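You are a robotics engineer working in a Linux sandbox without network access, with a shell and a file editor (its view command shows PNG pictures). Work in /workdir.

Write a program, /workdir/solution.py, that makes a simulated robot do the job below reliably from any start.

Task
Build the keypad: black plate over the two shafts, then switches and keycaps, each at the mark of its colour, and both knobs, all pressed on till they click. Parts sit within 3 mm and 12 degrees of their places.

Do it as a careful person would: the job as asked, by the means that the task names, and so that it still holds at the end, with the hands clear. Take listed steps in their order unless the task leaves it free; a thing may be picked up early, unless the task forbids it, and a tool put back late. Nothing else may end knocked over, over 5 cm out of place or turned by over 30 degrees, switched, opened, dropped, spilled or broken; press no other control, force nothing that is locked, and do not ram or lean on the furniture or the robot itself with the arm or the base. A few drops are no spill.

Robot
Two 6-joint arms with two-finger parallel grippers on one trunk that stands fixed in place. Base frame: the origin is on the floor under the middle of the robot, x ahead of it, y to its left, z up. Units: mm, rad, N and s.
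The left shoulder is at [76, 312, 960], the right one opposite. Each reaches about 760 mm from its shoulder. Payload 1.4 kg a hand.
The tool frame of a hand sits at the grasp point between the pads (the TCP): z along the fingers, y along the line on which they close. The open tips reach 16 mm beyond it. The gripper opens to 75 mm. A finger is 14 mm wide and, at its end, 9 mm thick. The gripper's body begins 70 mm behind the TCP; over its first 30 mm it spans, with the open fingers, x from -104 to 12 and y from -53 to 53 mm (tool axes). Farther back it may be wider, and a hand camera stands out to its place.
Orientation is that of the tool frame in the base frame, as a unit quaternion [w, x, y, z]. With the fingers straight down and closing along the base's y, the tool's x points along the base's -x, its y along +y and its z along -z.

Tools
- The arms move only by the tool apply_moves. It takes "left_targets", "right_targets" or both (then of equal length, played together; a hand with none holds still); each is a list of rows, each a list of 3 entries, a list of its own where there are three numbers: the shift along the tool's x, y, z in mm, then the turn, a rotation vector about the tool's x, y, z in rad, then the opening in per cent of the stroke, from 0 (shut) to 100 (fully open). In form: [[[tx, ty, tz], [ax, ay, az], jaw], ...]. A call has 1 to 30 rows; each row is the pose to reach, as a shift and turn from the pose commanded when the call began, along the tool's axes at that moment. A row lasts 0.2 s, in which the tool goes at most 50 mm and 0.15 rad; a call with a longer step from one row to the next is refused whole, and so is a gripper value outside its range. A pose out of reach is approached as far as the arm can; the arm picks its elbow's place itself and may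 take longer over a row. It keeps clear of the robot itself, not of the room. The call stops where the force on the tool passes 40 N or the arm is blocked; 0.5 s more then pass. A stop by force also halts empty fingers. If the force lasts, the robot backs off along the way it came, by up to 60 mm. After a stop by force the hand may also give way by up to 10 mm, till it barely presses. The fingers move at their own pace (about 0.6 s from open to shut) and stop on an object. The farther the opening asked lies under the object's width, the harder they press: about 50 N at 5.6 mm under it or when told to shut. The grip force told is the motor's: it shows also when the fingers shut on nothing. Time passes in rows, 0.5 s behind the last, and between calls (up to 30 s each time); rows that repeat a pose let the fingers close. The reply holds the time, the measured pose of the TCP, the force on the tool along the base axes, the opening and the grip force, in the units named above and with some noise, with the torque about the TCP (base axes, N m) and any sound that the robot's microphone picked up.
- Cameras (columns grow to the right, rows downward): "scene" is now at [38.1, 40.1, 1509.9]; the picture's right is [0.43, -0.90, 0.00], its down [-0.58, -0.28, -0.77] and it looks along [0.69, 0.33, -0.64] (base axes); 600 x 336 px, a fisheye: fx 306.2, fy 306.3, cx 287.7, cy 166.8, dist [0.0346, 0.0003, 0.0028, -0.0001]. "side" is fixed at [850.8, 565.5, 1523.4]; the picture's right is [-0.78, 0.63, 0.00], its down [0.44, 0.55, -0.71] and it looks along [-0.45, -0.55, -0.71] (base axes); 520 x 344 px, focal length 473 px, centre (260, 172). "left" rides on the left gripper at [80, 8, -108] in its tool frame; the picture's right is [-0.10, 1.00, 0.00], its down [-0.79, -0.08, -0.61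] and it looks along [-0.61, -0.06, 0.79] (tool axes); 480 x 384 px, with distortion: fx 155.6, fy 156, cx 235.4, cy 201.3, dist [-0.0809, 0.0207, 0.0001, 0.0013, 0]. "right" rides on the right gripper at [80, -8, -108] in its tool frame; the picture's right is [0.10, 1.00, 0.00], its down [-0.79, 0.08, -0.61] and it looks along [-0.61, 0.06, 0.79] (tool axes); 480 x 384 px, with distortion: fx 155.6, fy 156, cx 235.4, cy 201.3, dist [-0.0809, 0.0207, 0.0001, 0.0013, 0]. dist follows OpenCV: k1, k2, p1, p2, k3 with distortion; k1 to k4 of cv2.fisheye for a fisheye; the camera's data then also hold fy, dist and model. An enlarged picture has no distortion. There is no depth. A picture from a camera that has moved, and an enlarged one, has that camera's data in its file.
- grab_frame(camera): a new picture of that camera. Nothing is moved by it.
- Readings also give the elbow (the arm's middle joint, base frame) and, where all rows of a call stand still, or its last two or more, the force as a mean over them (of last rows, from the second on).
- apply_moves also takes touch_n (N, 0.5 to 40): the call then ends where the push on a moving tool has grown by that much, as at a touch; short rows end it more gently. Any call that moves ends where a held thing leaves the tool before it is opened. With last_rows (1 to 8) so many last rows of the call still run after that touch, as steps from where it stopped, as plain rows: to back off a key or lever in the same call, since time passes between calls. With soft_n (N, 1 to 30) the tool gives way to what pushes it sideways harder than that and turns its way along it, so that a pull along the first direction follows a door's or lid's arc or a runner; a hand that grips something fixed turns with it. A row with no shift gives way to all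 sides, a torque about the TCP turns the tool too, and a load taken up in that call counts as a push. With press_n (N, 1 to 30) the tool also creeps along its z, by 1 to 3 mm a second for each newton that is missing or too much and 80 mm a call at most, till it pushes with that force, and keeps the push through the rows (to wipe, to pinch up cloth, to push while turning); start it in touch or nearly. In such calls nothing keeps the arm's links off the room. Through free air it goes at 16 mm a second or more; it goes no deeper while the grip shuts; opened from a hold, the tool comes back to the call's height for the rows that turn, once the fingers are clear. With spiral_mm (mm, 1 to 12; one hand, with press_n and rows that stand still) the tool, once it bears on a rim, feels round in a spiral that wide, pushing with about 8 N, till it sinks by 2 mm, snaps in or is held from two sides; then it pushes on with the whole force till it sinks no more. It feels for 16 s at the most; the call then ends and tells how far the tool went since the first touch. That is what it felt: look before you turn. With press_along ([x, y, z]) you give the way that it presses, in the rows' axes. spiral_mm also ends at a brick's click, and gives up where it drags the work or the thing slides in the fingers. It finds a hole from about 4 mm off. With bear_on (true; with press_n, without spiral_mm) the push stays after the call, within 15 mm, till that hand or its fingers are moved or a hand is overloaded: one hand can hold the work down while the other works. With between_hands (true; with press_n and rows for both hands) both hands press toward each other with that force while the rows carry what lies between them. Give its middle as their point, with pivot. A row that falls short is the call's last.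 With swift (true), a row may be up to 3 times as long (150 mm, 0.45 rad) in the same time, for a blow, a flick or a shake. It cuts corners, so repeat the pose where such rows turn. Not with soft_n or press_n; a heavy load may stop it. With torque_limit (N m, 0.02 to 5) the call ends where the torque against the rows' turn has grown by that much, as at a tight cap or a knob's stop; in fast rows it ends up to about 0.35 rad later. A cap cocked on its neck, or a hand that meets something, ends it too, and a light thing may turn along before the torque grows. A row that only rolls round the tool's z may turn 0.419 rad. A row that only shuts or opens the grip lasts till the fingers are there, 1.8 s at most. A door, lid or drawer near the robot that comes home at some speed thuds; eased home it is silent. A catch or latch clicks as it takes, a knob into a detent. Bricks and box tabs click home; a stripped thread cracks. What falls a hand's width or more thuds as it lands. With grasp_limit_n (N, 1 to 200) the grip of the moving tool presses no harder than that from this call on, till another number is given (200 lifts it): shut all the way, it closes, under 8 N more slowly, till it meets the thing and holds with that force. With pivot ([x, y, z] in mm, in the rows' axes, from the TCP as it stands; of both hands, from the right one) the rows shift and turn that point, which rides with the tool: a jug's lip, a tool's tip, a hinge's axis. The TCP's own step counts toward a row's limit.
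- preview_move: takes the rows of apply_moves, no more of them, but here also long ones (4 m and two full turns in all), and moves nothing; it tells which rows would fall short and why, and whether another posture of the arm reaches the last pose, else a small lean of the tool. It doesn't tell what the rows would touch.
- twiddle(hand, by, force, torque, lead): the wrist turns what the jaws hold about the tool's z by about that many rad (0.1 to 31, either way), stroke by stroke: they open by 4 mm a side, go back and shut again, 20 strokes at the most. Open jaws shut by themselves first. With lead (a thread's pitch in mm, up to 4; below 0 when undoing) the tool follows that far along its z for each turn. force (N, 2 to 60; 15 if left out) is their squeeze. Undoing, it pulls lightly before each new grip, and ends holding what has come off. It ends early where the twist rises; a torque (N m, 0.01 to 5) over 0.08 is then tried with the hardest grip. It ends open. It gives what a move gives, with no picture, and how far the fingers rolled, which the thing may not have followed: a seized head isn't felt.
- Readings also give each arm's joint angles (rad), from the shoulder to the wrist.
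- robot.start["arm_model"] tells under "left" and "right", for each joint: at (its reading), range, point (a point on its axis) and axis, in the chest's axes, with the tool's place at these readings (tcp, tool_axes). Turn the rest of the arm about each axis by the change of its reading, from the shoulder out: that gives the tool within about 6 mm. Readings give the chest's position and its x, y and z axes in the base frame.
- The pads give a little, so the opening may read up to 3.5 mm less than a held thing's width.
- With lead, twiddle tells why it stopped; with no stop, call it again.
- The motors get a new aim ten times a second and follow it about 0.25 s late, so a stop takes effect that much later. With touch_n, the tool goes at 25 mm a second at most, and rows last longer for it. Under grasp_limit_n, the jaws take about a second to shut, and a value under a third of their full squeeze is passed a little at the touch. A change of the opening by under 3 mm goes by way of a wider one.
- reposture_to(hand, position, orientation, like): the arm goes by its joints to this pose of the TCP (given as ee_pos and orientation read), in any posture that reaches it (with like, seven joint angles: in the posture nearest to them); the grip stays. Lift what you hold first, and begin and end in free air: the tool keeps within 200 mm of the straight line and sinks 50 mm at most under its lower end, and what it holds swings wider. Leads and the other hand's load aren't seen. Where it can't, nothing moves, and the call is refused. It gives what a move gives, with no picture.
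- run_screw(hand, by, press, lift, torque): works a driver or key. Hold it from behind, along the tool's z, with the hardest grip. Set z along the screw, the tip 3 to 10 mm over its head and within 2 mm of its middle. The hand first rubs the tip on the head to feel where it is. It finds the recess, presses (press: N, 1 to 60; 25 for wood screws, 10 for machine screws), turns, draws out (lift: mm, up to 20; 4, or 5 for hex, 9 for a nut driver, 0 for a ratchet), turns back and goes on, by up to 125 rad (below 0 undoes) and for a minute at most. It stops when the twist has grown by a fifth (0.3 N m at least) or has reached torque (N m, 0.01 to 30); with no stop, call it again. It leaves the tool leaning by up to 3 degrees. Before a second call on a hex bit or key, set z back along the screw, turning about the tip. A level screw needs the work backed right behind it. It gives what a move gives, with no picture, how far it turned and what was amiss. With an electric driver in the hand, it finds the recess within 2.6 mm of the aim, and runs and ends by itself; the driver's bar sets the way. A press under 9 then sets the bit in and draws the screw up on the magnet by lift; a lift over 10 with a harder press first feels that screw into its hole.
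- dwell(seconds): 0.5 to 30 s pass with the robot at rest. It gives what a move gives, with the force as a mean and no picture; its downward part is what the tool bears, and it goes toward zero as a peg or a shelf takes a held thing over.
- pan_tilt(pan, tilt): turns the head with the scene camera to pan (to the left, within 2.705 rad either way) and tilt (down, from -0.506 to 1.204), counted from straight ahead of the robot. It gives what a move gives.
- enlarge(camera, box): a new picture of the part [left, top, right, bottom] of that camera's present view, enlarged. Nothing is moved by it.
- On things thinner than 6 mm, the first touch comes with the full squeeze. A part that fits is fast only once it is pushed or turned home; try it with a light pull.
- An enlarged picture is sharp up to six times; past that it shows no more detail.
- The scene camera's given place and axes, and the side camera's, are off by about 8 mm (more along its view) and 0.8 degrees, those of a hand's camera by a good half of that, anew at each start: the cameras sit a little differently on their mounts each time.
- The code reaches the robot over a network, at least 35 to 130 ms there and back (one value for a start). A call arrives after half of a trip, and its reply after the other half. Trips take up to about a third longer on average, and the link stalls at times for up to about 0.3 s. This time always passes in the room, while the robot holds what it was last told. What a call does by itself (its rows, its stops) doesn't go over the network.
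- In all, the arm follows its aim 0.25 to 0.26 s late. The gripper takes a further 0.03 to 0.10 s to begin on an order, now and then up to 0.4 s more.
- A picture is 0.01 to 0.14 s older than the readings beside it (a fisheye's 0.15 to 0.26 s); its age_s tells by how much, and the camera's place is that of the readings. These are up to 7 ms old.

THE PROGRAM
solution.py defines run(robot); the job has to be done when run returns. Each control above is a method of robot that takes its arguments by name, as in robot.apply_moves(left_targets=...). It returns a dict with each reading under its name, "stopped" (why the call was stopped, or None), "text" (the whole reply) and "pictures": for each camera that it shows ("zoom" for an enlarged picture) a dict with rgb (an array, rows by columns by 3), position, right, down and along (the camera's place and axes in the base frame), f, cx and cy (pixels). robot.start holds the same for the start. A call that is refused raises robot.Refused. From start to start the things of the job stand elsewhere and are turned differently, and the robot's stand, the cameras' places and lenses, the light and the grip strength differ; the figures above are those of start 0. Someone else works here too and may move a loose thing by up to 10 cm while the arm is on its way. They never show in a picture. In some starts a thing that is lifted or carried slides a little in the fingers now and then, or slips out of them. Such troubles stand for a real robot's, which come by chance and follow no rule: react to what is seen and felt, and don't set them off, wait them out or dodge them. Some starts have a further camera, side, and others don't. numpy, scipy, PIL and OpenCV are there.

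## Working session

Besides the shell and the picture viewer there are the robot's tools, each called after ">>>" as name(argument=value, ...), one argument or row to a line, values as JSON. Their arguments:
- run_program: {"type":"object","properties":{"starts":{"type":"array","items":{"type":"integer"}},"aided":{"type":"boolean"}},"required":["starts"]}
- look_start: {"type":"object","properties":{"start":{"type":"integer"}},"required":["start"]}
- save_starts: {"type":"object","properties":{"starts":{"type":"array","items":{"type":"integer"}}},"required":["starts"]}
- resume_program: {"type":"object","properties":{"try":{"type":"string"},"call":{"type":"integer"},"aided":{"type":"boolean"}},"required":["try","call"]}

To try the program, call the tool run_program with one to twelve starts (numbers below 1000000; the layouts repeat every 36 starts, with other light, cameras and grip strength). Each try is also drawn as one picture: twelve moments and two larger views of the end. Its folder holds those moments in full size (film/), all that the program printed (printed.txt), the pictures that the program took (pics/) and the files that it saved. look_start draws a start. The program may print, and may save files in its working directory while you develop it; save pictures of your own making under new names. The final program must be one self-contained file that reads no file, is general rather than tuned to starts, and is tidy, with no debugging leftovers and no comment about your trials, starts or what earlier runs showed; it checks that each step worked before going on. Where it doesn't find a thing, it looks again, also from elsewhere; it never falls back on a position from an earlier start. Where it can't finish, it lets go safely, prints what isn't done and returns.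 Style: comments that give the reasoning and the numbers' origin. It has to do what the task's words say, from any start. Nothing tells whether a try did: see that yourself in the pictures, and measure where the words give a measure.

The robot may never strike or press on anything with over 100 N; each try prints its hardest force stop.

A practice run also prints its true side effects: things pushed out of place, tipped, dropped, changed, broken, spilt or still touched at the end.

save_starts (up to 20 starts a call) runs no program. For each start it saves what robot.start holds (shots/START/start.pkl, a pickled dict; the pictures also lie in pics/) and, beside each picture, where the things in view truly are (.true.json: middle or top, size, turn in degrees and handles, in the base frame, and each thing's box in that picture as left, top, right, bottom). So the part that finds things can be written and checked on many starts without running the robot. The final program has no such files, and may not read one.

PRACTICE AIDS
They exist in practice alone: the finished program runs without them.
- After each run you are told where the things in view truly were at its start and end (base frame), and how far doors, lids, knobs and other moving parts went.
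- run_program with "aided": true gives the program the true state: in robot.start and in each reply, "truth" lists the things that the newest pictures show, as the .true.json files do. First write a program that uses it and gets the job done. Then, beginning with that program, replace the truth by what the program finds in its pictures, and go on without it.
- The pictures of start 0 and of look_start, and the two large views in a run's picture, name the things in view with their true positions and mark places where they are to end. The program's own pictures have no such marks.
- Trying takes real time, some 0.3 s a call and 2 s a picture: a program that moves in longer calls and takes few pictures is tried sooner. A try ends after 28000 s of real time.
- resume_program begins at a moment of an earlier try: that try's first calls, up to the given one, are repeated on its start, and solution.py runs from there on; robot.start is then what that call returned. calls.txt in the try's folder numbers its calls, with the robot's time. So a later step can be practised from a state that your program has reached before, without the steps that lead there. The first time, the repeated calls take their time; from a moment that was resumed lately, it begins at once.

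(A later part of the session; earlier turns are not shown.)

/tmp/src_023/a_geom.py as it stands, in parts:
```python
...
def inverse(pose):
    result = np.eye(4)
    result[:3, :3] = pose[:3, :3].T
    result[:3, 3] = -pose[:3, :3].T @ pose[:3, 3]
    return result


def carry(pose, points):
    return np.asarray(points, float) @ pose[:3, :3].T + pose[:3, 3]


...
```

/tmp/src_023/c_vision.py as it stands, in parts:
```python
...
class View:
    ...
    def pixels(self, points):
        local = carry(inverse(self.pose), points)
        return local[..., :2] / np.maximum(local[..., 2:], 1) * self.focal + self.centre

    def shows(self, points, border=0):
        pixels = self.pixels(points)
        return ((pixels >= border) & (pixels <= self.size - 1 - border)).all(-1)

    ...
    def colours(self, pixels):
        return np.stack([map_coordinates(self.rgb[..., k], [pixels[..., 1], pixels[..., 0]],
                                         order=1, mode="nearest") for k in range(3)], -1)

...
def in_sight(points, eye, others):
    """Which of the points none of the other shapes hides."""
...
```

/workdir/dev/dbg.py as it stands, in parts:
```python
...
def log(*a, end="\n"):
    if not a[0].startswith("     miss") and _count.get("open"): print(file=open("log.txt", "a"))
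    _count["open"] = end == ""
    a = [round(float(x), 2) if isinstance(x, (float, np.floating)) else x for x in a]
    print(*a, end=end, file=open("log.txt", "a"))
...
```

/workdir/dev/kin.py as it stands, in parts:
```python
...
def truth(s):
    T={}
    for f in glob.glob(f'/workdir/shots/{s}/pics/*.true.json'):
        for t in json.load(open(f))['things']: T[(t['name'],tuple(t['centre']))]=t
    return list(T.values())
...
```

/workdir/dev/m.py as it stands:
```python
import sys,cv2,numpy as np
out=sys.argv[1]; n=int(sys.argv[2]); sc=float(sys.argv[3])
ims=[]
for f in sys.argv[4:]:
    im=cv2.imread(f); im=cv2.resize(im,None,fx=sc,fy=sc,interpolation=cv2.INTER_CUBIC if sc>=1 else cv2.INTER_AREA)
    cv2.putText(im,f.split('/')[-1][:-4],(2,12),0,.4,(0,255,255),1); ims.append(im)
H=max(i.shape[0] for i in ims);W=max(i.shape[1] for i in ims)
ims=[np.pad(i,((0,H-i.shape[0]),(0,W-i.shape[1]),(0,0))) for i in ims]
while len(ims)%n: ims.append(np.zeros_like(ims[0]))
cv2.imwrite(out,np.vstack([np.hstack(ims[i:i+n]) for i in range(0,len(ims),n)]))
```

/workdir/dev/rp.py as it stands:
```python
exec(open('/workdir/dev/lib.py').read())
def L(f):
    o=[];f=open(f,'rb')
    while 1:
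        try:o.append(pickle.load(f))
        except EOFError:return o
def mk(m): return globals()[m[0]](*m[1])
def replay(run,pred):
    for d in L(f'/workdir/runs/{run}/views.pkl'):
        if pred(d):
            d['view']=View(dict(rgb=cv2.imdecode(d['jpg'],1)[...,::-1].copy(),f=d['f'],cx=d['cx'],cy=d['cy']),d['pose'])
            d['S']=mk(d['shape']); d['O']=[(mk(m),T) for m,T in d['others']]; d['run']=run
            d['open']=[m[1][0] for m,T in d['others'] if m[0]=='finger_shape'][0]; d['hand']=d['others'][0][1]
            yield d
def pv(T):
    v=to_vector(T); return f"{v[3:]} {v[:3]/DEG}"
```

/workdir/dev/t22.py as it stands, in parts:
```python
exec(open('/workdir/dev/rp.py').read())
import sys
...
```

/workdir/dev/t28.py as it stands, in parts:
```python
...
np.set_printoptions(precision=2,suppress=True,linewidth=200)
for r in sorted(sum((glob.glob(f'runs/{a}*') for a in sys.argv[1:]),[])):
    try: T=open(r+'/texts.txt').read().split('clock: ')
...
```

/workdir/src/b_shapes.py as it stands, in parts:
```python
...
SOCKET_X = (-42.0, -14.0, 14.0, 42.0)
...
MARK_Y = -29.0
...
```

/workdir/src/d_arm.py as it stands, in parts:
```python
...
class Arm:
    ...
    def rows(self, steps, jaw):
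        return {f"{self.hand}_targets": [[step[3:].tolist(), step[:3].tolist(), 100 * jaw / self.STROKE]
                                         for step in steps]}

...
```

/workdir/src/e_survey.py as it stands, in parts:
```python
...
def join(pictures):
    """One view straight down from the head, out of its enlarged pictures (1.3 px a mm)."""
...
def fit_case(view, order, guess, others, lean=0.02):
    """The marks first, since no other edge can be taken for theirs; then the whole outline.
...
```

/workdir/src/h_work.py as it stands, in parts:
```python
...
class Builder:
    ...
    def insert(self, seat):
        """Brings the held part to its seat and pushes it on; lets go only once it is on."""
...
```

```bash
cd /workdir && for s in 45 48 65 47; do echo "=== $s"; grep -n "^plan\|SETBACK\|^not spotted\|^spot\|^found.*\(keycap\|knob\)\|felt" runs/029_start$s/log.txt | sed 's/  */ /g' | awk '/^[0-9]*:plan.*(keycap|knob)/{f=1} f' | grep -v "nowhere\|no hand" | cut -c1-135 | grep -v "^[0-9]*:found" | head -32; done
```

```text
=== 45
392:plan red keycap right 0.38 2.1 seat 0.91 [-42. 0. 14.5] [ 0. 0. 180.] -0.0 0.0
398:spot red keycap [211.4 -67. 760.16] [ 0.58 -0.97 32.33] off [-0.36 -0.84 0.24] [np.float64(0.84)] 109
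406: felt 760.97 seen 760.16 bench 760.57
408:SETBACK the red keycap was lost from sight
419:plan red keycap right 28.37 2.18 seat 0.91 [-42. 0. 14.5] [ 0. 0. 180.] -3.98 0.0
423:spot red keycap [210.09 -64.45 758.53] [ 1.35 -0.38 122.39] off [-1.61 1.68 -1.62] [np.float64(0.77)] 113
435:SETBACK the right hand finds nothing under it
447:plan red keycap left 27.64 2.23 seat 1.13 [-42. 0. 14.5] [ 0. 0. 180.] -3.98 0.0
451:spot red keycap [211.57 -66.31 761.31] [ 0.23 0.91 32.5 ] off [-0.26 -0.07 1.62] [np.float64(0.81)] 116
463:SETBACK the left hand finds nothing under it
476:plan red keycap left -9.62 2.82 seat 2.13 [-42. 0. 14.5] [0. 0. 0.] 1.33 0.0
480:spot red keycap [210.95 -67.98 760. ] [ 0.05 -0.94 32.28] off [-0.77 -1.84 -0.1 ] [np.float64(0.92)] 119
488: felt 760.45 seen 760.0 bench 760.57
528:plan yellow keycap right 14.69 0.57 seat 0.56 [-14. 0. 14.5] [ 0. 0. 180.] -2.05 0.0
535:spot yellow keycap [ 293.45 -214.71 761.12] [ 0.42 -0.57 81.32] off [-0.16 -2.75 1.56] [np.float64(0.94)] 134
543: felt 759.82 seen 761.12 bench 760.57
580:plan green keycap right -0.22 1.85 seat 1.01 [14. 0. 14.5] [ 0. 0. 180.] -0.0 0.0
584:spot green keycap [ 218.77 -241.06 754.8 ] [ -1.49 0.39 117.19] off [ 0.05 -3.67 -4.12] [np.float64(0.7)] 148
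591: felt 759.94 seen 754.8 bench 760.57
638:plan blue keycap right -0.19 4.21 seat 1.28 [42. 0. 14.5] [ 0. 0. 180.] -0.0 0.0
642:not spotted blue keycap [] 165
643:not spotted blue keycap [] 166
644:SETBACK the blue keycap is not where it was seen
799:plan knob right 14.97 0.02 seat 0.01 [-76. 0. 5.] [ 0. 0. 150.] -2.05 0.0
802:spot knob [ 306.76 -288.49 760.77] [-0.24 0.6 34.11] off [ 0.61 -1.66 0.13] [np.float64(0.88)] 173
810: felt 759.3 seen 760.77 bench 760.57
850:plan knob right 14.93 0.03 seat 0.01 [76. 0. 5.] [ 0. 0. 150.] -2.05 0.0
854:spot knob [ 403.79 -204.14 760.45] [-0.43 0.24 11.85] off [ 0.55 -4.16 -0.01] [np.float64(0.93)] 188
862: felt 759.35 seen 760.45 bench 760.57
=== 48
372:plan red keycap right 21.52 0.82 seat 0.69 [-42. 0. 14.5] [ 0. 0. 180.] -3.08 0.0
376:spot red keycap [312.65 -98.1 756.97] [ 1.14 -0.55 112.33] off [-3.05 2.13 -2.57] [np.float64(0.75)] 98
384: felt 760.39 seen 756.97 bench 760.81
426:plan yellow keycap right 14.74 0.57 seat 0.56 [-14. 0. 14.5] [ 0. 0. 180.] -2.05 0.0
430:not spotted yellow keycap [(np.float64(0.21), '[291.57 -69.5 758.96] [ 0.12 0.06 52.36]'), (np.float64(0.32), '[295.08 -77.17 761.2
431:spot yellow keycap [177.05 -61.08 760.02] [ 0.01 -0.3 131.76] off [-189.9 97.75 -0.54] [np.float64(0.11)] 115
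441:plan relay yellow keycap left 54.0 13.57 direct 33.35
447:not spotted yellow keycap [] 116
448:not spotted yellow keycap [] 117
449:SETBACK the yellow keycap is not where it was seen
459:plan yellow keycap right 14.74 0.57 seat 0.56 [-14. 0. 14.5] [ 0. 0. 180.] -2.05 0.0
462:not spotted yellow keycap [(np.float64(0.21), '[291.11 -68.35 758.84] [ 0.21 0.12 52.6 ]'), (np.float64(0.33), '[295.71 -74.16 760.
463:not spotted yellow keycap [(np.float64(1.0), '[495.65 -57.92 780.92] [ 0.12 -0.01 140.67]'), (np.float64(0.44), '[593.18 -71.74 762
464:SETBACK the yellow keycap is not where it was seen
503:plan green keycap right -9.96 3.98 seat 3.17 [14. 0. 14.5] [ 0. 0. 90.] 1.33 0.0
506:spot green keycap [202.78 -96.79 761.18] [ -1.35 0.1 161.84] off [-2.5 0.04 -0.08] [np.float64(0.83)] 126
514: felt 761.78 seen 761.18 bench 760.81
516:SETBACK the green keycap was lost from sight
527:plan relay green keycap left -9.96 0.71 direct 5.49
531:spot green keycap [203.37 -97.43 761.41] [-0.71 -0.81 71.37] off [-1.92 -0.58 0.18] [np.float64(0.84)] 130
539: felt 763.89 seen 761.41 bench 760.81
553:plan green keycap right 15.0 0.82 seat 0.81 [14. 0. 14.5] [ 0. 0. 180.] -2.05 0.0
558:spot green keycap [287.86 3.1 760.63] [ -1.5 -0.56 171.52] off [ 2.06 1.44 -2.08] [np.float64(0.86)] 133
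566: felt 761.72 seen 760.63 bench 760.81
599:plan blue keycap right 14.49 1.07 seat 1.06 [42. 0. 14.5] [ 0. 0. 180.] -2.05 0.0
603:spot blue keycap [ 436.73 -228.86 757.87] [ 1.06 -0.59 96.26] off [-0.59 -1.75 -2.84] [np.float64(0.87)] 146
611: felt 758.85 seen 757.87 bench 760.81
642:plan knob right 27.94 0.75 seat 0.37 [-76. 0. 5.] [ 0. 0. 165.] -3.98 0.0
646:spot knob [ 224.21 -189.49 760.82] [ 0.57 0.25 132.77] off [-0.41 -4.07 -0.07] [np.float64(0.96)] 158
654: felt 761.94 seen 760.82 bench 760.81
694:plan knob right 14.91 0.03 seat 0.01 [76. 0. 5.] [ 0. 0. 150.] -2.05 0.0
698:spot knob [ 296.09 -144.85 760.74] [ 0.12 0.33 92.45] off [-0.76 -1.83 0.04] [np.float64(0.94)] 173
=== 65
324:plan red keycap right 14.9 0.57 seat 0.56 [-42. 0. 14.5] [ 0. 0. 180.] -2.05 0.0
328:spot red keycap [ 276.81 -309.03 754.44] [ 0.69 0.1 93.84] off [-2.43 -3.49 -4.82] [np.float64(0.96)] 92
335: felt 760.8 seen 754.44 bench 760.29
377:plan yellow keycap right 15.16 0.57 seat 0.56 [-14. 0. 14.5] [ 0. 0. 180.] -2.05 0.0
381:spot yellow keycap [ 429.31 -265.03 759.55] [ -1.6 -0.11 137.68] off [-0.64 -2.15 -0.52] [np.float64(0.88)] 108
389: felt 760.61 seen 759.55 bench 760.29
432:plan green keycap right -10.08 2.49 seat 1.77 [14. 0. 14.5] [ 0. 0. 180.] 1.33 0.0
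436:spot green keycap [ 205.41 -229.5 757.42] [-0.75 -0.16 44.53] off [-2.66 0.49 -1.58] [np.float64(0.86)] 124
443: felt 760.98 seen 757.42 bench 760.29
489:plan blue keycap right 14.96 1.07 seat 1.05 [42. 0. 14.5] [ 0. 0. 180.] -2.05 0.0
493:spot blue keycap [ 242.95 -334.41 757.89] [ 1.01 -0.69 64.13] off [-2.53 1.48 -1.16] [np.float64(0.81)] 141
500: felt 761.28 seen 757.89 bench 760.29
632:plan knob right 14.92 0.02 seat 0.01 [-76. 0. 5.] [ 0. 0. 150.] -2.05 0.0
636:spot knob [ 297.2 -138.82 760.36] [ 0.2 0.66 105.99] off [-1.63 0.47 0.58] [np.float64(0.91)] 191
644: felt 761.3 seen 760.36 bench 760.29
677:plan knob right 0.01 2.67 seat 0.46 [76. 0. 5.] [ -0. -0. -165.] -0.0 0.0
681:not spotted knob [(np.float64(0.0), '[ 159.09 -303.44 760.29] [0. 0. 8.61]')] 203
682:not spotted knob [] 204
683:SETBACK the knob is not where it was seen
=== 47
424:plan red keycap right 14.91 0.63 seat 0.62 [-42. 0. 14.5] [ 0. 0. 180.] -2.05 0.0
428:spot red keycap [ 234.92 -129.51 758.45] [ 1.11 -0.55 87.17] off [-3.7 1.21 -0.37] [np.float64(0.82)] 108
436: felt 762.28 seen 758.45 bench 761.74
484:plan yellow keycap right 14.54 0.57 seat 0.56 [-14. 0. 14.5] [ 0. 0. 180.] -2.05 0.0
488:spot yellow keycap [ 441.35 -265.17 757.37] [ 1.58 -0.22 102.89] off [-1.65 0.85 -3.5 ] [np.float64(0.72)] 126
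496: felt 760.29 seen 757.37 bench 761.74
540:plan relay green keycap right -10.07 4.22 direct 14.63
544:spot green keycap [ 176.49 -237.79 761.25] [-0.45 -0.92 62.35] off [-4.75 -1.21 1.73] [np.float64(0.7)] 142
547:SETBACK the green keycap was lost from sight
557:plan relay green keycap right -30.07 4.33 direct 14.58
560:spot green keycap [ 175.35 -236.93 758.72] [-0.2 -0.14 62.74] off [-5.89 -0.39 -0.83] [np.float64(0.81)] 145
567: felt 765.47 seen 758.72 bench 761.74
584:plan green keycap right 15.0 0.82 seat 0.81 [14. 0. 14.5] [ 0. 0. 180.] -2.05 0.0
588:spot green keycap [343. -73.22 760.69] [ 1.93 0.39 10.44] off [ 3.28 -4.65 -7.03] [np.float64(0.62)] 149
589:plan green keycap right 15.0 0.82 seat 0.81 [14. 0. 14.5] [ 0. 0. 180.] -2.05 0.0
592:spot green keycap [343.35 -73.81 761.78] [1.67 0.49 9. ] off [ 0.35 -0.59 1.1 ] [np.float64(0.58)] 150
600: felt 764.97 seen 761.78 bench 761.74
615:SETBACK the green keycap sits badly in the fingers
630:plan green keycap right 15.0 2.32 seat 2.31 [14. 0. 14.5] [ 0. 0. 180.] -2.05 0.0
634:spot green keycap [346.55 -75.43 755.82] [ 0.85 -1.38 126.31] off [ 5.35 -4.75 -10.3 ] [np.float64(0.66)] 157
642: felt 761.08 seen 755.82 bench 761.74
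676:plan blue keycap right 15.33 1.07 seat 1.06 [42. 0. 14.5] [ 0. 0. 180.] -2.05 0.0
680:spot blue keycap [ 375.15 -237.24 758.13] [ -1.47 0.07 135.4 ] off [ 0.04 -1.5 -2.2 ] [np.float64(0.76)] 170
688: felt 761.24 seen 758.13 bench 761.74
721:plan knob right 21.96 0.44 seat 0.29 [-76. 0. 5.] [ 0. 0. 165.] -3.08 0.0
725:spot knob [ 332.58 -178.85 761.8 ] [-0.19 0.48 55.23] off [-0.5 -3.56 -0.03] [np.float64(0.94)] 183
733: felt 761.14 seen 761.8 bench 761.74
769:plan knob right 14.92 0.03 seat 0.01 [76. 0. 5.] [ 0. 0. 150.] -2.05 0.0
773:spot knob [ 424.47 -312.4 761.67] [-0.33 0.13 42.43] off [-0.23 -2.4 -0.23] [np.float64(0.94)] 196
781: felt 760.7 seen 761.67 bench 761.74
```

```bash
cd /workdir/runs && python3 ../dev/m.py /tmp/a.png 4 0.8 029_start45/fit_{109,110,111,165}.jpg 029_start45/fit_166.jpg 029_start48/fit_{114,115}.jpg 029_start65/fit_203.jpg 029_start65/fit_204.jpg 029_start47/fit_{142,143}.jpg 029_start48/fit_128.jpg; sed -n 398,408p 029_start45/log.txt | sed 's/  */ /g' | cut -c1-170;  sed -n 423,435p 029_start45/log.txt | sed 's/  */ /g' | cut -c1-250
```

```text
spot red keycap [211.4 -67. 760.16] [ 0.58 -0.97 32.33] off [-0.36 -0.84 0.24] [np.float64(0.84)] 109
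 call right 6 at [210.73 -67.85 799.32] F [0.8 0.2 1.2] 27.0 t=452.5 miss [-0.53 -0.73 -0.24] [0.02 0.14 0.14]
part red keycap [211.42 -66.76 760.3 ] [ 0.27 0.07 30.23] moved [ 0.33 0.22 -0.28] [ 0.27 -0. -2.1 ] 0.41 110 
 take error [ -1.03 -0.95 -22.05]
 call right 5 at [210.87 -67.13 780.1 ] F [-0.4 1.3 0.7] 27.0 t=454.4 miss [-0.51 -0.36 -0.19] [ 0.16 0.06 -0.77]
 call right 5 at [210.4 -66.12 776.02] F [ 0.3 -0.2 4.1] 27.0 t=456.0 miss [-0.85 0.99 4.27] [-0.18 0.15 -0.04]
 call right 4 at [210.5 -66.22 775.72] F [-1.6 -1.8 8.5] 26.9 t=457.4 miss [-0.75 0.89 8.99] [-0.18 0.15 -0.04]
 call right 3 at [210.1 -66.01 776.12] F [-0.8 -0.6 2.4] 27.2 t=458.6 miss [-0.4 0.2 1.4] [-0. -0. 0.]
 felt 760.97 seen 760.16 bench 760.57
part red keycap [211.11 -67.23 760.97] [ 0. 0. 32.33] moved [0. 0. 0.] [0. 0. 0.] 0.0 111 
SETBACK the red keycap was lost from sight
spot red keycap [210.09 -64.45 758.53] [ 1.35 -0.38 122.39] off [-1.61 1.68 -1.62] [np.float64(0.77)] 113
 call right 6 at [211.17 -69.95 823.87] F [0.1 0.4 0.7] 27.2 t=490.1 {'right hand out of reach, approached as far as the arm can': "row 3 (row 3: the arm would meet the robot's body; short by 5.0 mm and 0.0 rad)"} miss [-2.28 -0.6 23.02] [ 0.02 -0.16
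part red keycap [211.25 -65.26 759.24] [ 0.12 -0.07 122.63] moved [ 0.66 -0.38 -1.33] [-0. -0.12 0.24] 0.68 114 
 take error [ 0.59 1.7 -46.18]
 call right 10 at [211.07 -69.95 823.87] F [-1.3 0.6 1.6] 27.2 t=491.1 {'right hand out of reach, approached as far as the arm can': "row 1 (row 1: the arm would meet the robot's body; short by 5.0 mm and 0.0 rad)"} miss [-2.37 -1.4 43.47] [ 0.13 -0.
 call right 20 at [211.07 -69.95 823.87] F [-0.6 0.6 0.6] 27.2 t=492.2 {'right hand out of reach, approached as far as the arm can': "row 2 (row 2: the arm would meet the robot's body; short by 6.0 mm and 0.0 rad)"} miss [-1.92 -0.65 52.12] [ 0.26 -0
 call right 21 at [211.07 -69.95 823.87] F [-0.5 1.1 1.4] 27.2 t=493.1 {'right hand out of reach, approached as far as the arm can': "row 1 (row 1: the arm would meet the robot's body; short by 3.0 mm and 0.0 rad)"} miss [-1.92 -0.66 57.14] [ 0.16 -0
 call right 23 at [211.07 -70.05 823.87] F [-1.6 -0.3 1.4] 27.2 t=493.9 {'right hand out of reach, approached as far as the arm can': "row 1 (row 1: the arm would meet the robot's body; short by 3.0 mm and 0.0 rad)"} miss [-1.93 -0.76 62.16] [ 0.16 -
 call right 25 at [211.07 -70.04 823.78] F [-0.4 0.7 0.9] 27.2 t=495.0 {'right hand out of reach, approached as far as the arm can': "row 2 (row 2: the arm would meet the robot's body; short by 5.0 mm and 0.0 rad)"} miss [-1.93 -0.77 67.09] [ 0.18 -0
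 call right 26 at [211.07 -70.04 823.78] F [-0.7 -0.2 1. ] 27.2 t=496.0 {'right hand out of reach, approached as far as the arm can': "row 2 (row 2: the arm would meet the robot's body; short by 6.0 mm and 0.0 rad)"} miss [-1.94 -0.77 72.11] [ 0.18 -
 call right 28 at [211.07 -70.14 823.78] F [-1.4 0.6 2.1] 27.2 t=496.9 {'right hand out of reach, approached as far as the arm can': "row 1 (row 1: the arm would meet the robot's body; short by 3.0 mm and 0.0 rad)"} miss [-1.94 -0.88 77.13] [ 0.18 -0
 call right 30 at [211.07 -70.14 823.78] F [ 0.1 -0.1 0.5] 27.2 t=498.0 {'right hand out of reach, approached as far as the arm can': "row 2 (row 2: the arm would meet the robot's body; short by 5.0 mm and 0.0 rad)"} miss [-1.94 -0.88 82.16] [ 0.18 -
SETBACK the right hand finds nothing under it
```

View /tmp/a.png

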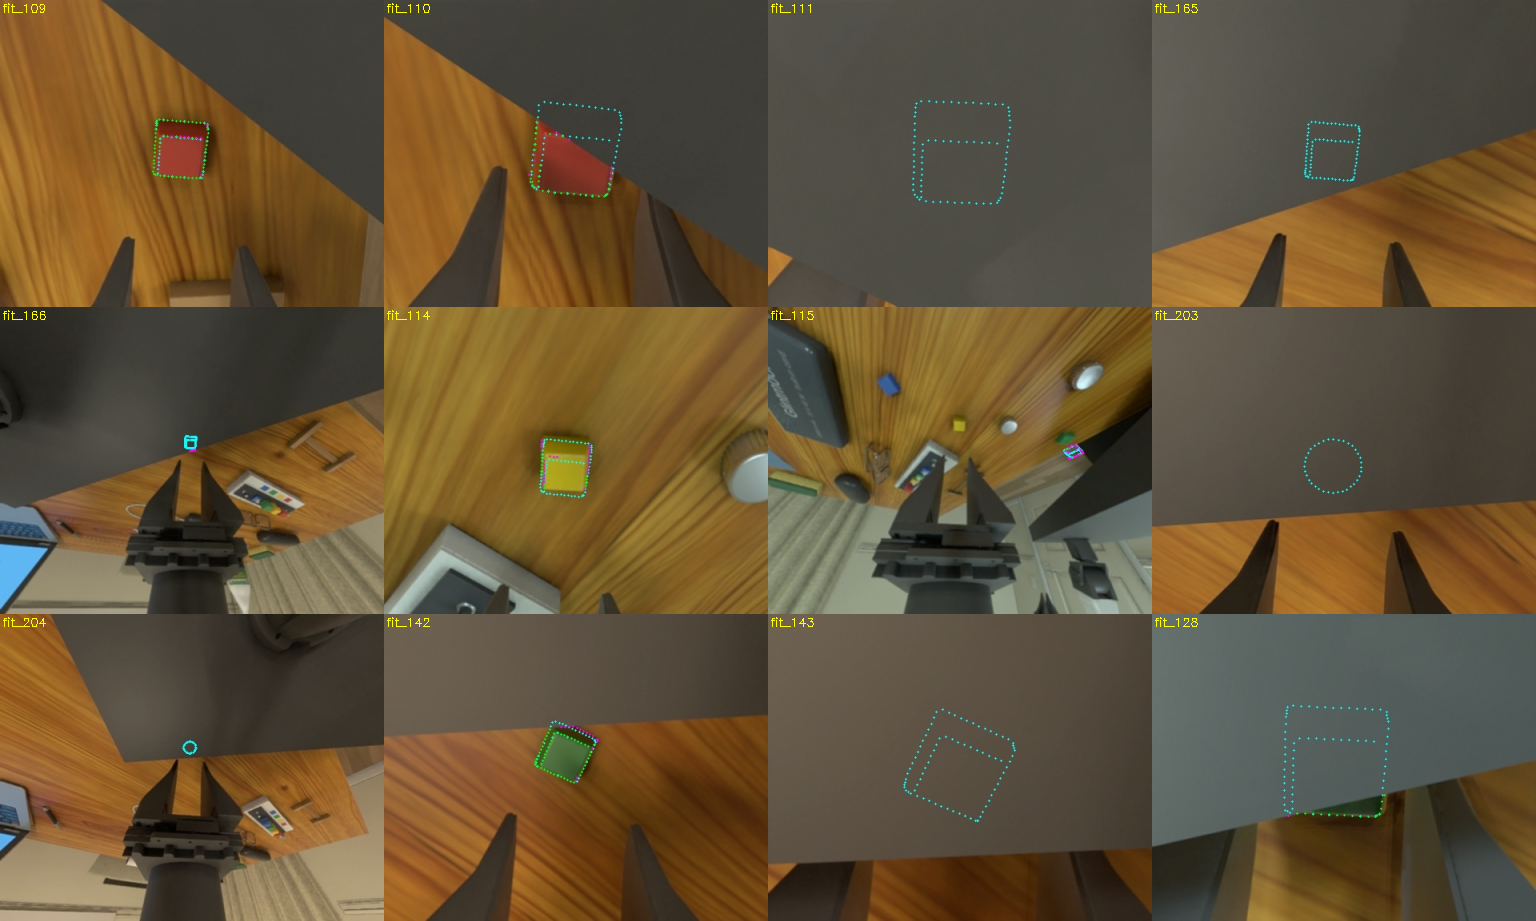

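```bash
cd /workdir && sed -n 409,419p runs/029_start45/log.txt | grep "allowed\|plan" | cut -c1-200; cat > dev/t29.py <<'EOF'
exec(open('/workdir/dev/rp.py').read())
import sys
def hs(c):
    h=cv2.cvtColor(np.float32(c).reshape(1,1,3)/255,cv2.COLOR_RGB2HSV).ravel(); return '%3.0f/%.2f'%((h[0]+60)%360-60,h[1])
for run in sorted(sum((glob.glob(f'runs/{a}*') for a in sys.argv[1:]),[])):
    run=run[5:]; rows={}
    if not os.path.exists(f'runs/{run}/views.pkl'): continue
    for d in replay(run,lambda d:d['name']=='case' and d['n']%3==0):
        v=d['view']; order=d['shape'][1][0]; T,sh=fit_case(v,order,d['guess'],d['O']) if d['n']<40 else (d['guess'],1)
        if sh<.8: continue
        side='L' if (inverse(d['hand'])@v.pose)[1,3]>0 else 'R'
        def col(P):
            P=carry(T,P); ok=v.shows(P,3)&in_sight(P,v.eye,d['O'])
            return np.median(v.colours(v.pixels(P[ok])),0) if ok.sum()>2 else np.full(3,np.nan)
        white=col([(x,-30,0) for x in (-90,-80,-70,-62,62,70,80,90)])
        mk_=lambda c: col([(SOCKET_X[order.index(c)]+x,MARK_Y+y,0) for x in(-4,0,4) for y in (-2,2)])
        hsv=cv2.cvtColor(v.rgb/255,cv2.COLOR_RGB2HSV); m=(hsv[...,0]>15)&(hsv[...,0]<55)&(hsv[...,1]>.5)
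        wood=np.median(v.rgb[m],0); h95=np.percentile(hsv[...,0][m],90)
        rows.setdefault(side,[]).append(np.r_[white,wood,mk_('yellow'),mk_('red'),h95])
    for s,r in rows.items():
        r=np.array(r); W=r[:,:3]/r[:,1:2]; g=np.nanmedian(W,0); m=np.nanmedian(r,0)
        print(run,s,len(r),'white',m[:3].round(),g,'sd',np.nanstd(W,0)[[0,2]],'wood',hs(m[3:6]),'p90 %.0f'%m[12],'yel',hs(m[6:9]),'red',hs(m[9:12]),'| bal wood',hs(m[3:6]/g),'yel',hs(m[6:9]/g),'red',hs(m[9:12]/g))
EOF
python3 dev/t29.py 029 023 018 2>&1 | grep -v Warn | cut -c1-200
```

```text
  allowed? [213.78 -69.66 778.54] right hand would fall short: row 10, 11, 12 (row 10: joint 6 at its end (1 is at the shoulder); short by 21.0 mm and 2.897 rad; no clear posture reaches the last pose
plan red keycap right 28.37 2.18 seat 0.91 [-42.    0.   14.5] [  0.   0. 180.] -3.98 0.0
023_start0 L 42 white [230. 210. 170.] [1.11 1.   0.82] sd [0.04 0.02] wood  27/0.83 p90 30 yel  40/0.90 red   6/0.83 | bal wood  29/0.77 yel  45/0.87 red   4/0.76
023_start0 R 2 white [182. 166. 144.] [1.1  1.   0.86] sd [0. 0.] wood  27/0.87 p90 30 yel  42/0.70 red   9/0.63 | bal wood  30/0.83 yel  48/0.62 red   4/0.53
023_start2 L 27 white [195. 169. 138.] [1.15 1.   0.81] sd [0.   0.01] wood  27/0.86 p90 29 yel  41/0.89 red   6/0.78 | bal wood  30/0.80 yel  47/0.85 red   3/0.69
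023_start24 L 60 white [218. 194. 156.] [1.12 1.   0.8 ] sd [0.08 0.03] wood  27/0.82 p90 31 yel  42/0.86 red   7/0.80 | bal wood  30/0.74 yel  47/0.81 red   4/0.72
023_start24 R 8 white [217. 189. 154.] [1.15 1.   0.81] sd [0.01 0.  ] wood  27/0.87 p90 30 yel  41/0.94 red   7/0.83 | bal wood  31/0.82 yel  47/0.91 red   5/0.76
023_start6 L 34 white [220. 179. 134.] [1.2  1.   0.75] sd [0.02 0.01] wood  26/0.82 p90 28 yel  40/0.89 red   7/0.81 | bal wood  30/0.71 yel  49/0.83 red   3/0.70
023_start6 R 6 white [235. 196. 152.] [1.19 1.   0.77] sd [0.01 0.  ] wood  26/0.88 p90 29 yel  40/0.92 red   7/0.85 | bal wood  31/0.81 yel  48/0.87 red   5/0.76
029_start45 R 17 white [161. 158. 136.] [1.01 1.   0.86] sd [0.01 0.01] wood  31/0.82 p90 33 yel  46/0.92 red   7/0.81 | bal wood  30/0.79 yel  46/0.91 red   4/0.77
029_start45 L 22 white [150. 135. 108.] [1.11 1.   0.81] sd [0.01 0.03] wood  28/0.84 p90 31 yel  41/0.89 red   7/0.82 | bal wood  30/0.79 yel  45/0.85 red   4/0.75
029_start47 R 29 white [186. 162. 128.] [1.15 1.   0.79] sd [0.01 0.02] wood  28/0.87 p90 30 yel  42/0.96 red   8/0.86 | bal wood  31/0.80 yel  49/0.94 red   6/0.79
029_start47 L 4 white [171. 148. 115.] [1.15 1.   0.77] sd [0.01 0.01] wood  27/0.84 p90 30 yel  41/0.87 red   7/0.84 | bal wood  30/0.76 yel  48/0.80 red   4/0.76
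029_start48 R 28 white [132. 151. 140.] [0.87 1.   0.92] sd [0.01 0.02] wood  37/0.77 p90 41 yel  56/0.91 red   5/0.75 | bal wood  30/0.78 yel  48/0.91 red   3/0.77
029_start48 L 6 white [175. 152. 119.] [1.15 1.   0.78] sd [0.01 0.01] wood  28/0.85 p90 31 yel  41/0.90 red   8/0.87 | bal wood  31/0.78 yel  47/0.86 red   7/0.81
029_start61 L 2 white [245. 216. 170.] [1.13 1.   0.79] sd [0. 0.] wood  28/0.84 p90 31 yel  41/0.82 red   8/0.75 | bal wood  30/0.77 yel  47/0.73 red   3/0.64
029_start63 L 28 white [172. 163. 139.] [1.06 1.   0.85] sd [0.01 0.01] wood  29/0.80 p90 33 yel  44/0.86 red   6/0.78 | bal wood  30/0.75 yel  47/0.83 red   3/0.73
029_start63 R 4 white [179. 172. 146.] [1.04 1.   0.84] sd [0.   0.01] wood  30/0.86 p90 33 yel  46/0.94 red   6/0.83 | bal wood  30/0.83 yel  48/0.92 red   4/0.78
029_start65 R 40 white [161. 146. 118.] [1.11 1.   0.81] sd [0.01 0.01] wood  28/0.86 p90 31 yel  44/0.95 red   6/0.85 | bal wood  30/0.80 yel  48/0.93 red   4/0.79
029_start65 L 9 white [163. 140. 107.] [1.15 1.   0.76] sd [0.01 0.01] wood  28/0.84 p90 30 yel  42/0.95 red   8/0.88 | bal wood  32/0.76 yel  48/0.92 red   6/0.82
```

```bash
cd /workdir && grep -h "allowed?" runs/02*/log.txt | sed 's/.*\] //; s/[0-9.]\+/N/g; s/left\|right/X/; s/\(N, \)\+//g' | sort | uniq -c | sort -rn | cut -c1-260 | head -14; grep -n "held0" -A14 runs/029_start61/log.txt | sed 's/  */ /g' | cut -c1-200 | head -40
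```

```text
     22 every row is in reach
      4 X hand would fall short: row N (row N: the arm would meet the robot's body; short by N mm and N rad; no clear posture reaches the last pose from here)
      1 X hand would fall short: row N (row N: the arm would meet the robot's body; short by N mm and N rad; no clear posture reaches the last pose from here; it does with the tool turned by [N
      1 X hand would fall short: row N (row N: the arm would meet the robot's body; short by N mm and N rad; no clear posture reaches the last pose from here; it does with the tool turned by [-N,
      1 X hand would fall short: row N (row N: the arm would meet the robot's body; short by N mm and N rad; no clear posture reaches the last pose from here; it does with the tool turned by [
      1 X hand would fall short: row N (row N: the arm would meet the other arm; short by N mm and N rad; another posture of the arm reaches the last pose)
      1 X hand would fall short: row N (row N: joint N at its end (N is at the shoulder); short by N mm and N rad; no clear posture reaches the last pose from here; it does with the tool 
      1 X hand would fall short: row N (row N: joint N at its end (N is at the shoulder); short by N mm and N rad; no clear posture reaches the last pose from here; it does with the 
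      1 X hand would fall short: row N (row N: joint N at its end (N is at the shoulder); short by N mm and N rad; no clear posture reaches the last pose from here; it does with t
      1 X hand would fall short: row N (row N: joint N at its end (N is at the shoulder); short by N mm and N rad; no clear posture reaches the last pose from here)
53:held0 [ 2.65 -0.02 17.34] [ -0.08 -152.09 -0.34]
54- call left 5 at [423.06 99.38 850.52] F [-0.8 -0.3 -1.4] 34.5 t=74.2 miss [-3.19 1.76 -8.01] [ 0.99 0.37 -0.42]
55- call left 6 at [546.91 56.61 869.42] F [ 2.5 -1.4 0.7] 0.0 t=76.1 {'stopped': 'stopped in row 6 (left hand): the held thing left the tool; the commanded pose is now the measured one', 'stopped in 
56-SETBACK the left arm stopped: stopped in row 6 (left hand): the held thing left the tool; the commanded pose is now the measured one
57- call left 11 at [ 478.67 91.72 1043.39] F [-0.4 -0.5 -1.2] 0.0 t=79.5 miss [-0.17 -0.45 -9.15] [ 1.41 1.14 -0.67]
58- call left 30 at [ 152.84 607.16 1045.26] F [2.5 7.6 4.7] 0.0 t=87.0 miss [ 1.73 2.12 -3.79] [1.41 0.08 0.29]
59- call left 2 at [ 143.34 607.13 1044.14] F [0.3 1.2 1.4] 0.0 t=88.0 miss [ 1.74 1.98 -4.6 ] [1.58 0.33 0.63]
60-found knob [ 609.97 -103.2 763.99] [ -0.08 -0.24 178.27] 1.0
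61-found knob [661.66 -39.78 763.82] [ 0.08 -0.11 54.58] 1.0
62-found blue keycap [ 617.37 -182.89 763.9 ] [-0.23 -0.41 12.31] 1.0
63-found green keycap [ 460.28 -160.86 762.36] [-0.14 -0.19 14.1 ] 0.97
64-found green switch [369.25 85.2 762.05] [-0.04 0.3 50.86] 0.96
65-found blue switch [485.91 243.15 763.11] [-0.16 -0.07 56.78] 0.94
66-found yellow switch [491.85 192.93 764.56] [ 0.12 0.52 69.35] 0.81
67-found red keycap [ 393.41 -101.23 763. ] [ 0.05 -0.63 158.96] 0.76
```

View /workdir/runs/029_start61/film.png

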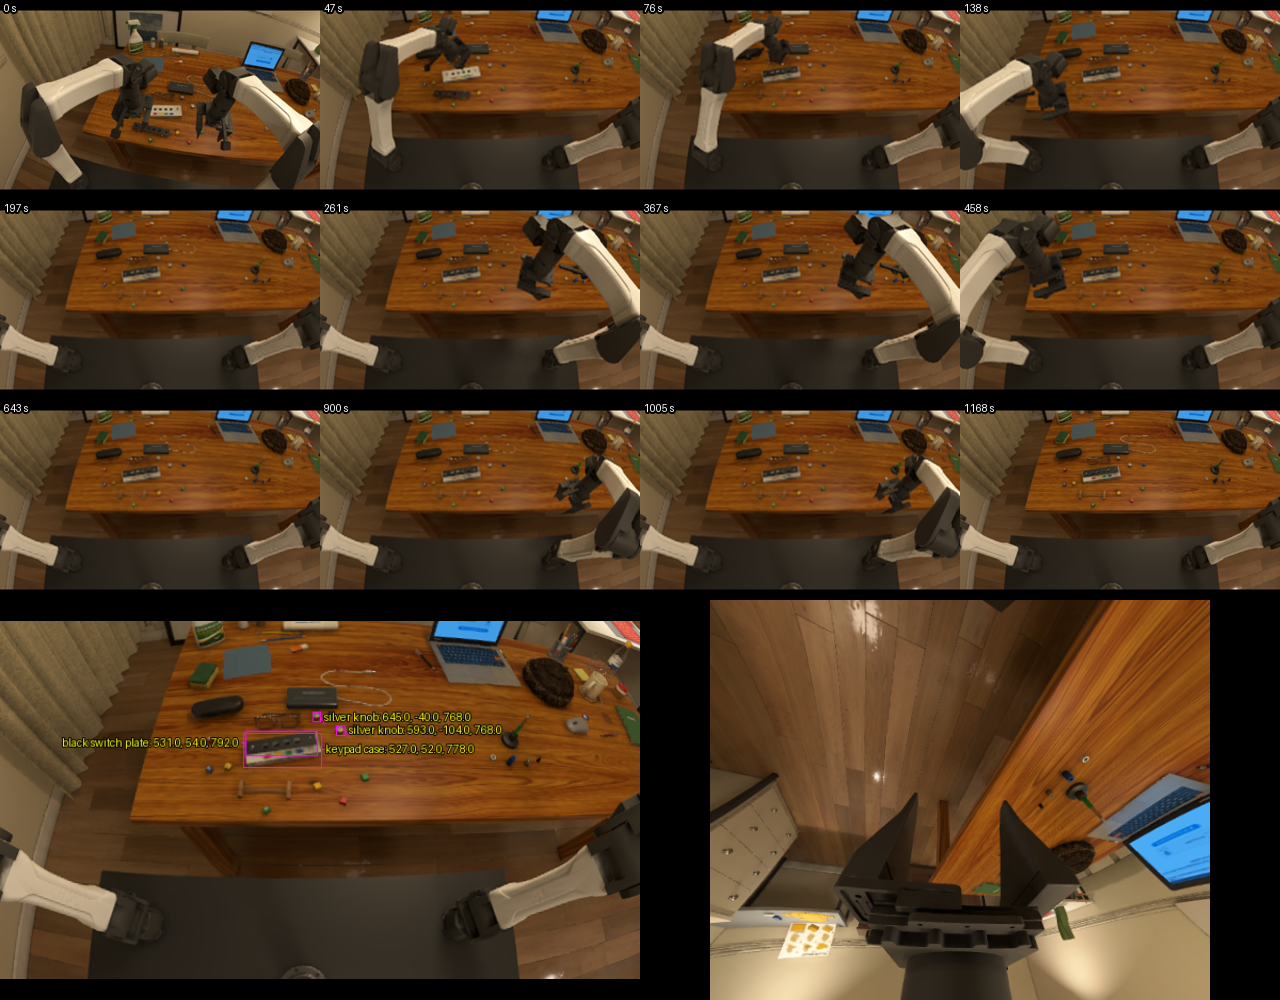

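```bash
cd /workdir && cat > dev/t30.py <<'EOF'
import re,sys,glob,numpy as np
sys.path.insert(0,'dev'); from kin import truth
np.set_printoptions(precision=1,suppress=True,linewidth=200)
for r in sorted(sum((glob.glob(f'runs/{a}*') for a in sys.argv[1:]),[])):
    s=int(r.split('start')[1])%36; c=[t for t in truth(s) if t['name']=='keypad case'][0]; a=np.radians(c['yaw'])
    C=np.array([*(np.array(c['centre'][:2])+7*np.array([-np.sin(a),np.cos(a)])),780])
    try: L=open(r+'/log.txt').read().split('\n')
    except: continue
    groups=[];last=-99;hand=None
    for i,l in enumerate(L):
        if l.startswith('  call'): hand=l.split()[1]
        if l.startswith('cal '):
            v=[np.array(x.split(),float) for x in re.findall(r'\[(.*?)\]',l)]
            if i-last>14: groups.append([])
            groups[-1].append((hand,v)); last=i
    print(r[5:].ljust(13),' | '.join(f"{g[-1][0][0]} n{len(g)} first{g[0][1][1]-C} last{g[-1][1][1]-C} {g[-1][1][0]}" for g in groups))
EOF
python3 dev/t30.py 018 021 022 023 029; sed -n '/^plan red switch/,/SETBACK/p' runs/029_start47/log.txt | sed 's/  */ /g' | cut -c1-140 | head -16; grep "found red switch" runs/029_start47/log.txt
```

```text
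018_start33   r n6 first[16.7  2.5  6.9] last[21.8  3.4  1.8] [-0.1  0.2 -0.7 -4.5  0.7 -0.1] | l n5 first[19.   5.9  2.3] last[23.1  5.4  6.1] [ 0.3 -0.7 -0.2 -4.2  1.4  2.5]
018_start34   l n6 first[-17.5   7.    2.7] last[-18.    6.5   3.4] [-0.2 -0.2  0.5  3.6  3.5 -3.7]
018_start4    l n6 first[ 6.2  3.4 -0.4] last[5.6 3.8 0. ] [-0.1 -0.   0.2 -1.   1.9 -0.4] | r n6 first[0.2 1.7 0. ] last[-1.4  2.   2.9] [ 0.2  0.2  0.2  0.5 -1.2 -0.9]
018_start5    r n6 first[-5.6  1.9 -3.8] last[-6.6  1.3 -0.9] [ 0.   0.3  0.4  1.   0.2 -2.7] | l n6 first[52.6 19.4 -0.9] last[54.4 15.1 -0.3] [-0.   0.1  0.5  1.2  1.2  1.2]
018_start6    l n6 first[-5.5 -0.3 -1.7] last[-8.   1.4  0.4] [-0.1  0.2  0.2  2.5  1.5 -2.9] | r n6 first[-13.6   0.4   0.3] last[-15.1  -0.6  -0.2] [-0.3  0.8  0.3  3.7 -0.1 -3.6]
018_start7    l n6 first[5.  8.8 0.6] last[ 6.2  8.6 -0.8] [-0.2  0.   0.4 -1.1  3.3  0.5] | r n6 first[ 6.2  3.6 -0.7] last[ 4.3  3.1 -1.5] [ 0.5  0.4  0.2 -1.  -2.   2.9]
021_start0    l n6 first[-2.2  0.7 -2.6] last[-4.5  2.3 -1. ] [0.1 0.3 0.1 1.1 0.4 2.6] | r n6 first[-7.3  4.7 -0.1] last[-5.   7.9 -2.6] [-0.6  1.   0.2  1.1  1.9  3.8]
021_start2    l n6 first[-2.6 -2.4  0.1] last[-4.  -1.6  2.2] [ 0.1 -0.5  0.3  1.  -1.  -1.7]
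021_start34   l n6 first[-17.3   6.6   2.9] last[-17.8   6.4   3.4] [-0.1 -0.2  0.4  3.7  3.5 -3.5]
021_start6    l n6 first[-5.2  0.1 -1.8] last[-8.2  1.5  2. ] [-0.1 -0.   0.3  2.6  1.5 -3.3] | r n6 first[-14.4   0.8   1.3] last[-15.9   0.7   1.2] [-0.2  0.7  0.1  3.9 -0.1 -3.6]
022_start2    l n6 first[-2.3 -2.5  0.4] last[-4.1 -1.5  2.2] [ 0.1 -0.5  0.3  1.  -1.  -1.8]
022_start34   l n6 first[-17.    6.8   3. ] last[-17.7   6.5   3.3] [-0.1 -0.2  0.4  3.7  3.5 -3.4]
022_start6    l n6 first[-4.8  0.3 -1.8] last[-7.9  1.5  2.3] [-0.1  0.   0.2  2.6  1.5 -3.2]
023_start0    l n6 first[-2.1  0.8 -2.7] last[-4.8  2.4 -0.4] [0.1 0.2 0.2 1.1 0.4 2.6] | r n6 first[-7.   4.5  0.1] last[-4.4  7.3 -2.5] [-0.6  1.   0.1  1.1  1.9  3.8]
023_start2    l n6 first[-2.7 -2.3  0.1] last[-4.1 -1.6  2.3] [ 0.1 -0.5  0.3  1.  -1.  -1.7]
023_start24   l n6 first[-3.5  3.3 -1.8] last[-3.4  2.9 -3.3] [-0.1  0.7  0.4  1.   1.8 -0.6] | r n6 first[7.7 0.6 0.9] last[10.8  1.5 -4. ] [ 0.9  0.2  0.3 -3.1 -2.5  2.8]
023_start6    l n6 first[-4.9  0.1 -1.8] last[-8.3  1.7  2.8] [-0.1 -0.1  0.3  2.7  1.5 -3.3] | r n6 first[-13.9   1.2   2. ] last[-15.5   1.    1.5] [-0.2  0.7  0.1  3.8 -0.1 -3.6]
029_start45   r n6 first[2.9 2.4 1.7] last[3.3 1.9 0.6] [-0.1 -0.2  0.4 -0.9 -0.6  3.8] | l n6 first[4.3 4.3 1.2] last[ 6.6  2.8 -0.3] [-0.4  0.1  0.2 -2.   1.3  1.6]
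029_start47   r n6 first[-13.5   7.5  -0.9] last[-14.4   7.5   1.7] [-0.2 -0.1  0.5  2.9  0.9  5.4] | l n6 first[-5.9  4.5  3.9] last[-3.   2.7 -0.1] [-0.5  0.   0.5  0.1  1.7  1.6]
029_start48   r n6 first[ 1.5 -1.   2.4] last[ 0.6 -0.6  0.8] [ 0.2  0.1  0.2 -0.3 -0.7 -0.9] | l n6 first[-2.1  0.9  0.1] last[-2.8  1.4 -1.5] [ 0.   0.1  0.4  0.7  0.5 -1.5]
029_start61   l n6 first[15.6  1.2  4.3] last[17.5 -0.5  3.9] [ 0.1 -0.4 -0.2 -3.5  0.5 -0.1]
029_start63   l n6 first[9.1 1.  0.9] last[10.2  1.4  1.1] [-0.  -0.2  0.2 -2.2  0.9 -1.3] | r n6 first[11.7  2.3  2.5] last[15.5  4.2 -1.7] [ 0.   0.3 -0.2 -4.   1.4 -5. ]
029_start65   r n6 first[ 5.6 -0.1 -0.9] last[4.8 0.3 0.3] [ 0.  -0.2  0.1 -1.  -1.   2.9] | l n6 first[-1.   3.5  0. ] last[-1.9  5.  -1.8] [0.2 0.8 0.2 0.7 1.2 1.7]
plan red switch left 32.72 2.98 seat 2.34 [-42. 0. -2.5] [ 0. 0. 90.] -4.71 0.0
 call right 13 at [ 445.54 -119.12 1049.01] F [-1.6 -1.2 -2.4] 0.0 t=120.8 miss [ 4.96 2.7 -1.55] [ 0.18 -0.82 -0.13]
 call right 24 at [ 129.57 -582.32 1056.24] F [ 1. -3.1 1.2] 0.0 t=126.4 miss [-5.62 -2.3 6.42] [ 0.59 -0.02 -0.08]
 call left 28 at [ 381.2 11.9 1056.8] F [-2.7 1.4 -2.4] 74.9 t=133.7 miss [2.87 2.89 2.38] [-0.04 -0.18 -0.56]
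 call left 7 at [400.5 -10.2 932.4] F [ 2.3 -2.2 1.6] 74.9 t=135.8 miss [0.26 0.8 0.3 ] [-0.11 0.2 -0.03]
tips [0.86 2.11 2.38] [0. 0. 0.14] 1.0 30
case [ 504.97 -106.62 783.09] [ -2. -1.66 -139.95] 1.0 31 
cal [-0.45 -0.39 0.17 1.03 1.53 1.33] [501.54 -99.98 783.9 ] -141.51 [-0.14 -0.25 0.06] 0.65 0.17
 call left 7 at [489.5 -90.71 934.16] F [ 1.4 -1.5 0.9] 74.9 t=138.6 miss [ 0.65 1.23 -0.55] [0.12 0.05 0.4 ]
 call left 4 at [489.37 -93.46 874.96] F [-0.9 1.4 1.2] 74.9 t=140.0 miss [ 0.54 -1.54 2.86] [ 0.04 -0.15 -0.03]
case [ 503.99 -101.97 784.97] [ -0.14 -0.68 -140.95] 0.99 32 
cal [-0.51 -0.23 0.54 0.8 1.5 1.45] [ 501.55 -100.64 781.17] -141.39 [-0.15 -0.26 0.06] 1.57 0.44
 call left 4 at [489.62 -95.41 924.9 ] F [-2.6 1.9 -1.1] 74.9 t=142.1 miss [ 2.05 -1.9 -7.23] [0.12 0.32 0.09]
 call left 14 at [401.13 -9.99 932.57] F [ 2.4 -2. 0.3] 74.9 t=145.7 miss [0.91 1.01 0.48] [-0.33 -0.04 -0.71]
case [499.61 -99.87 780.1 ] [ -0.62 0.45 -141.79] 0.98 33 
cal [-0.5 -0.25 0.57 0.45 1.49 1.38] [ 502.38 -101.28 781.37] -141.41 [-0.22 0.05 0.04] 1.72 0.46
found red switch [572.95   8.27 760.88] [  0.46   0.22 144.4 ] 0.83
found red switch [573.02   8.28 760.79] [  0.44   0.27 144.4 ] 0.83
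```

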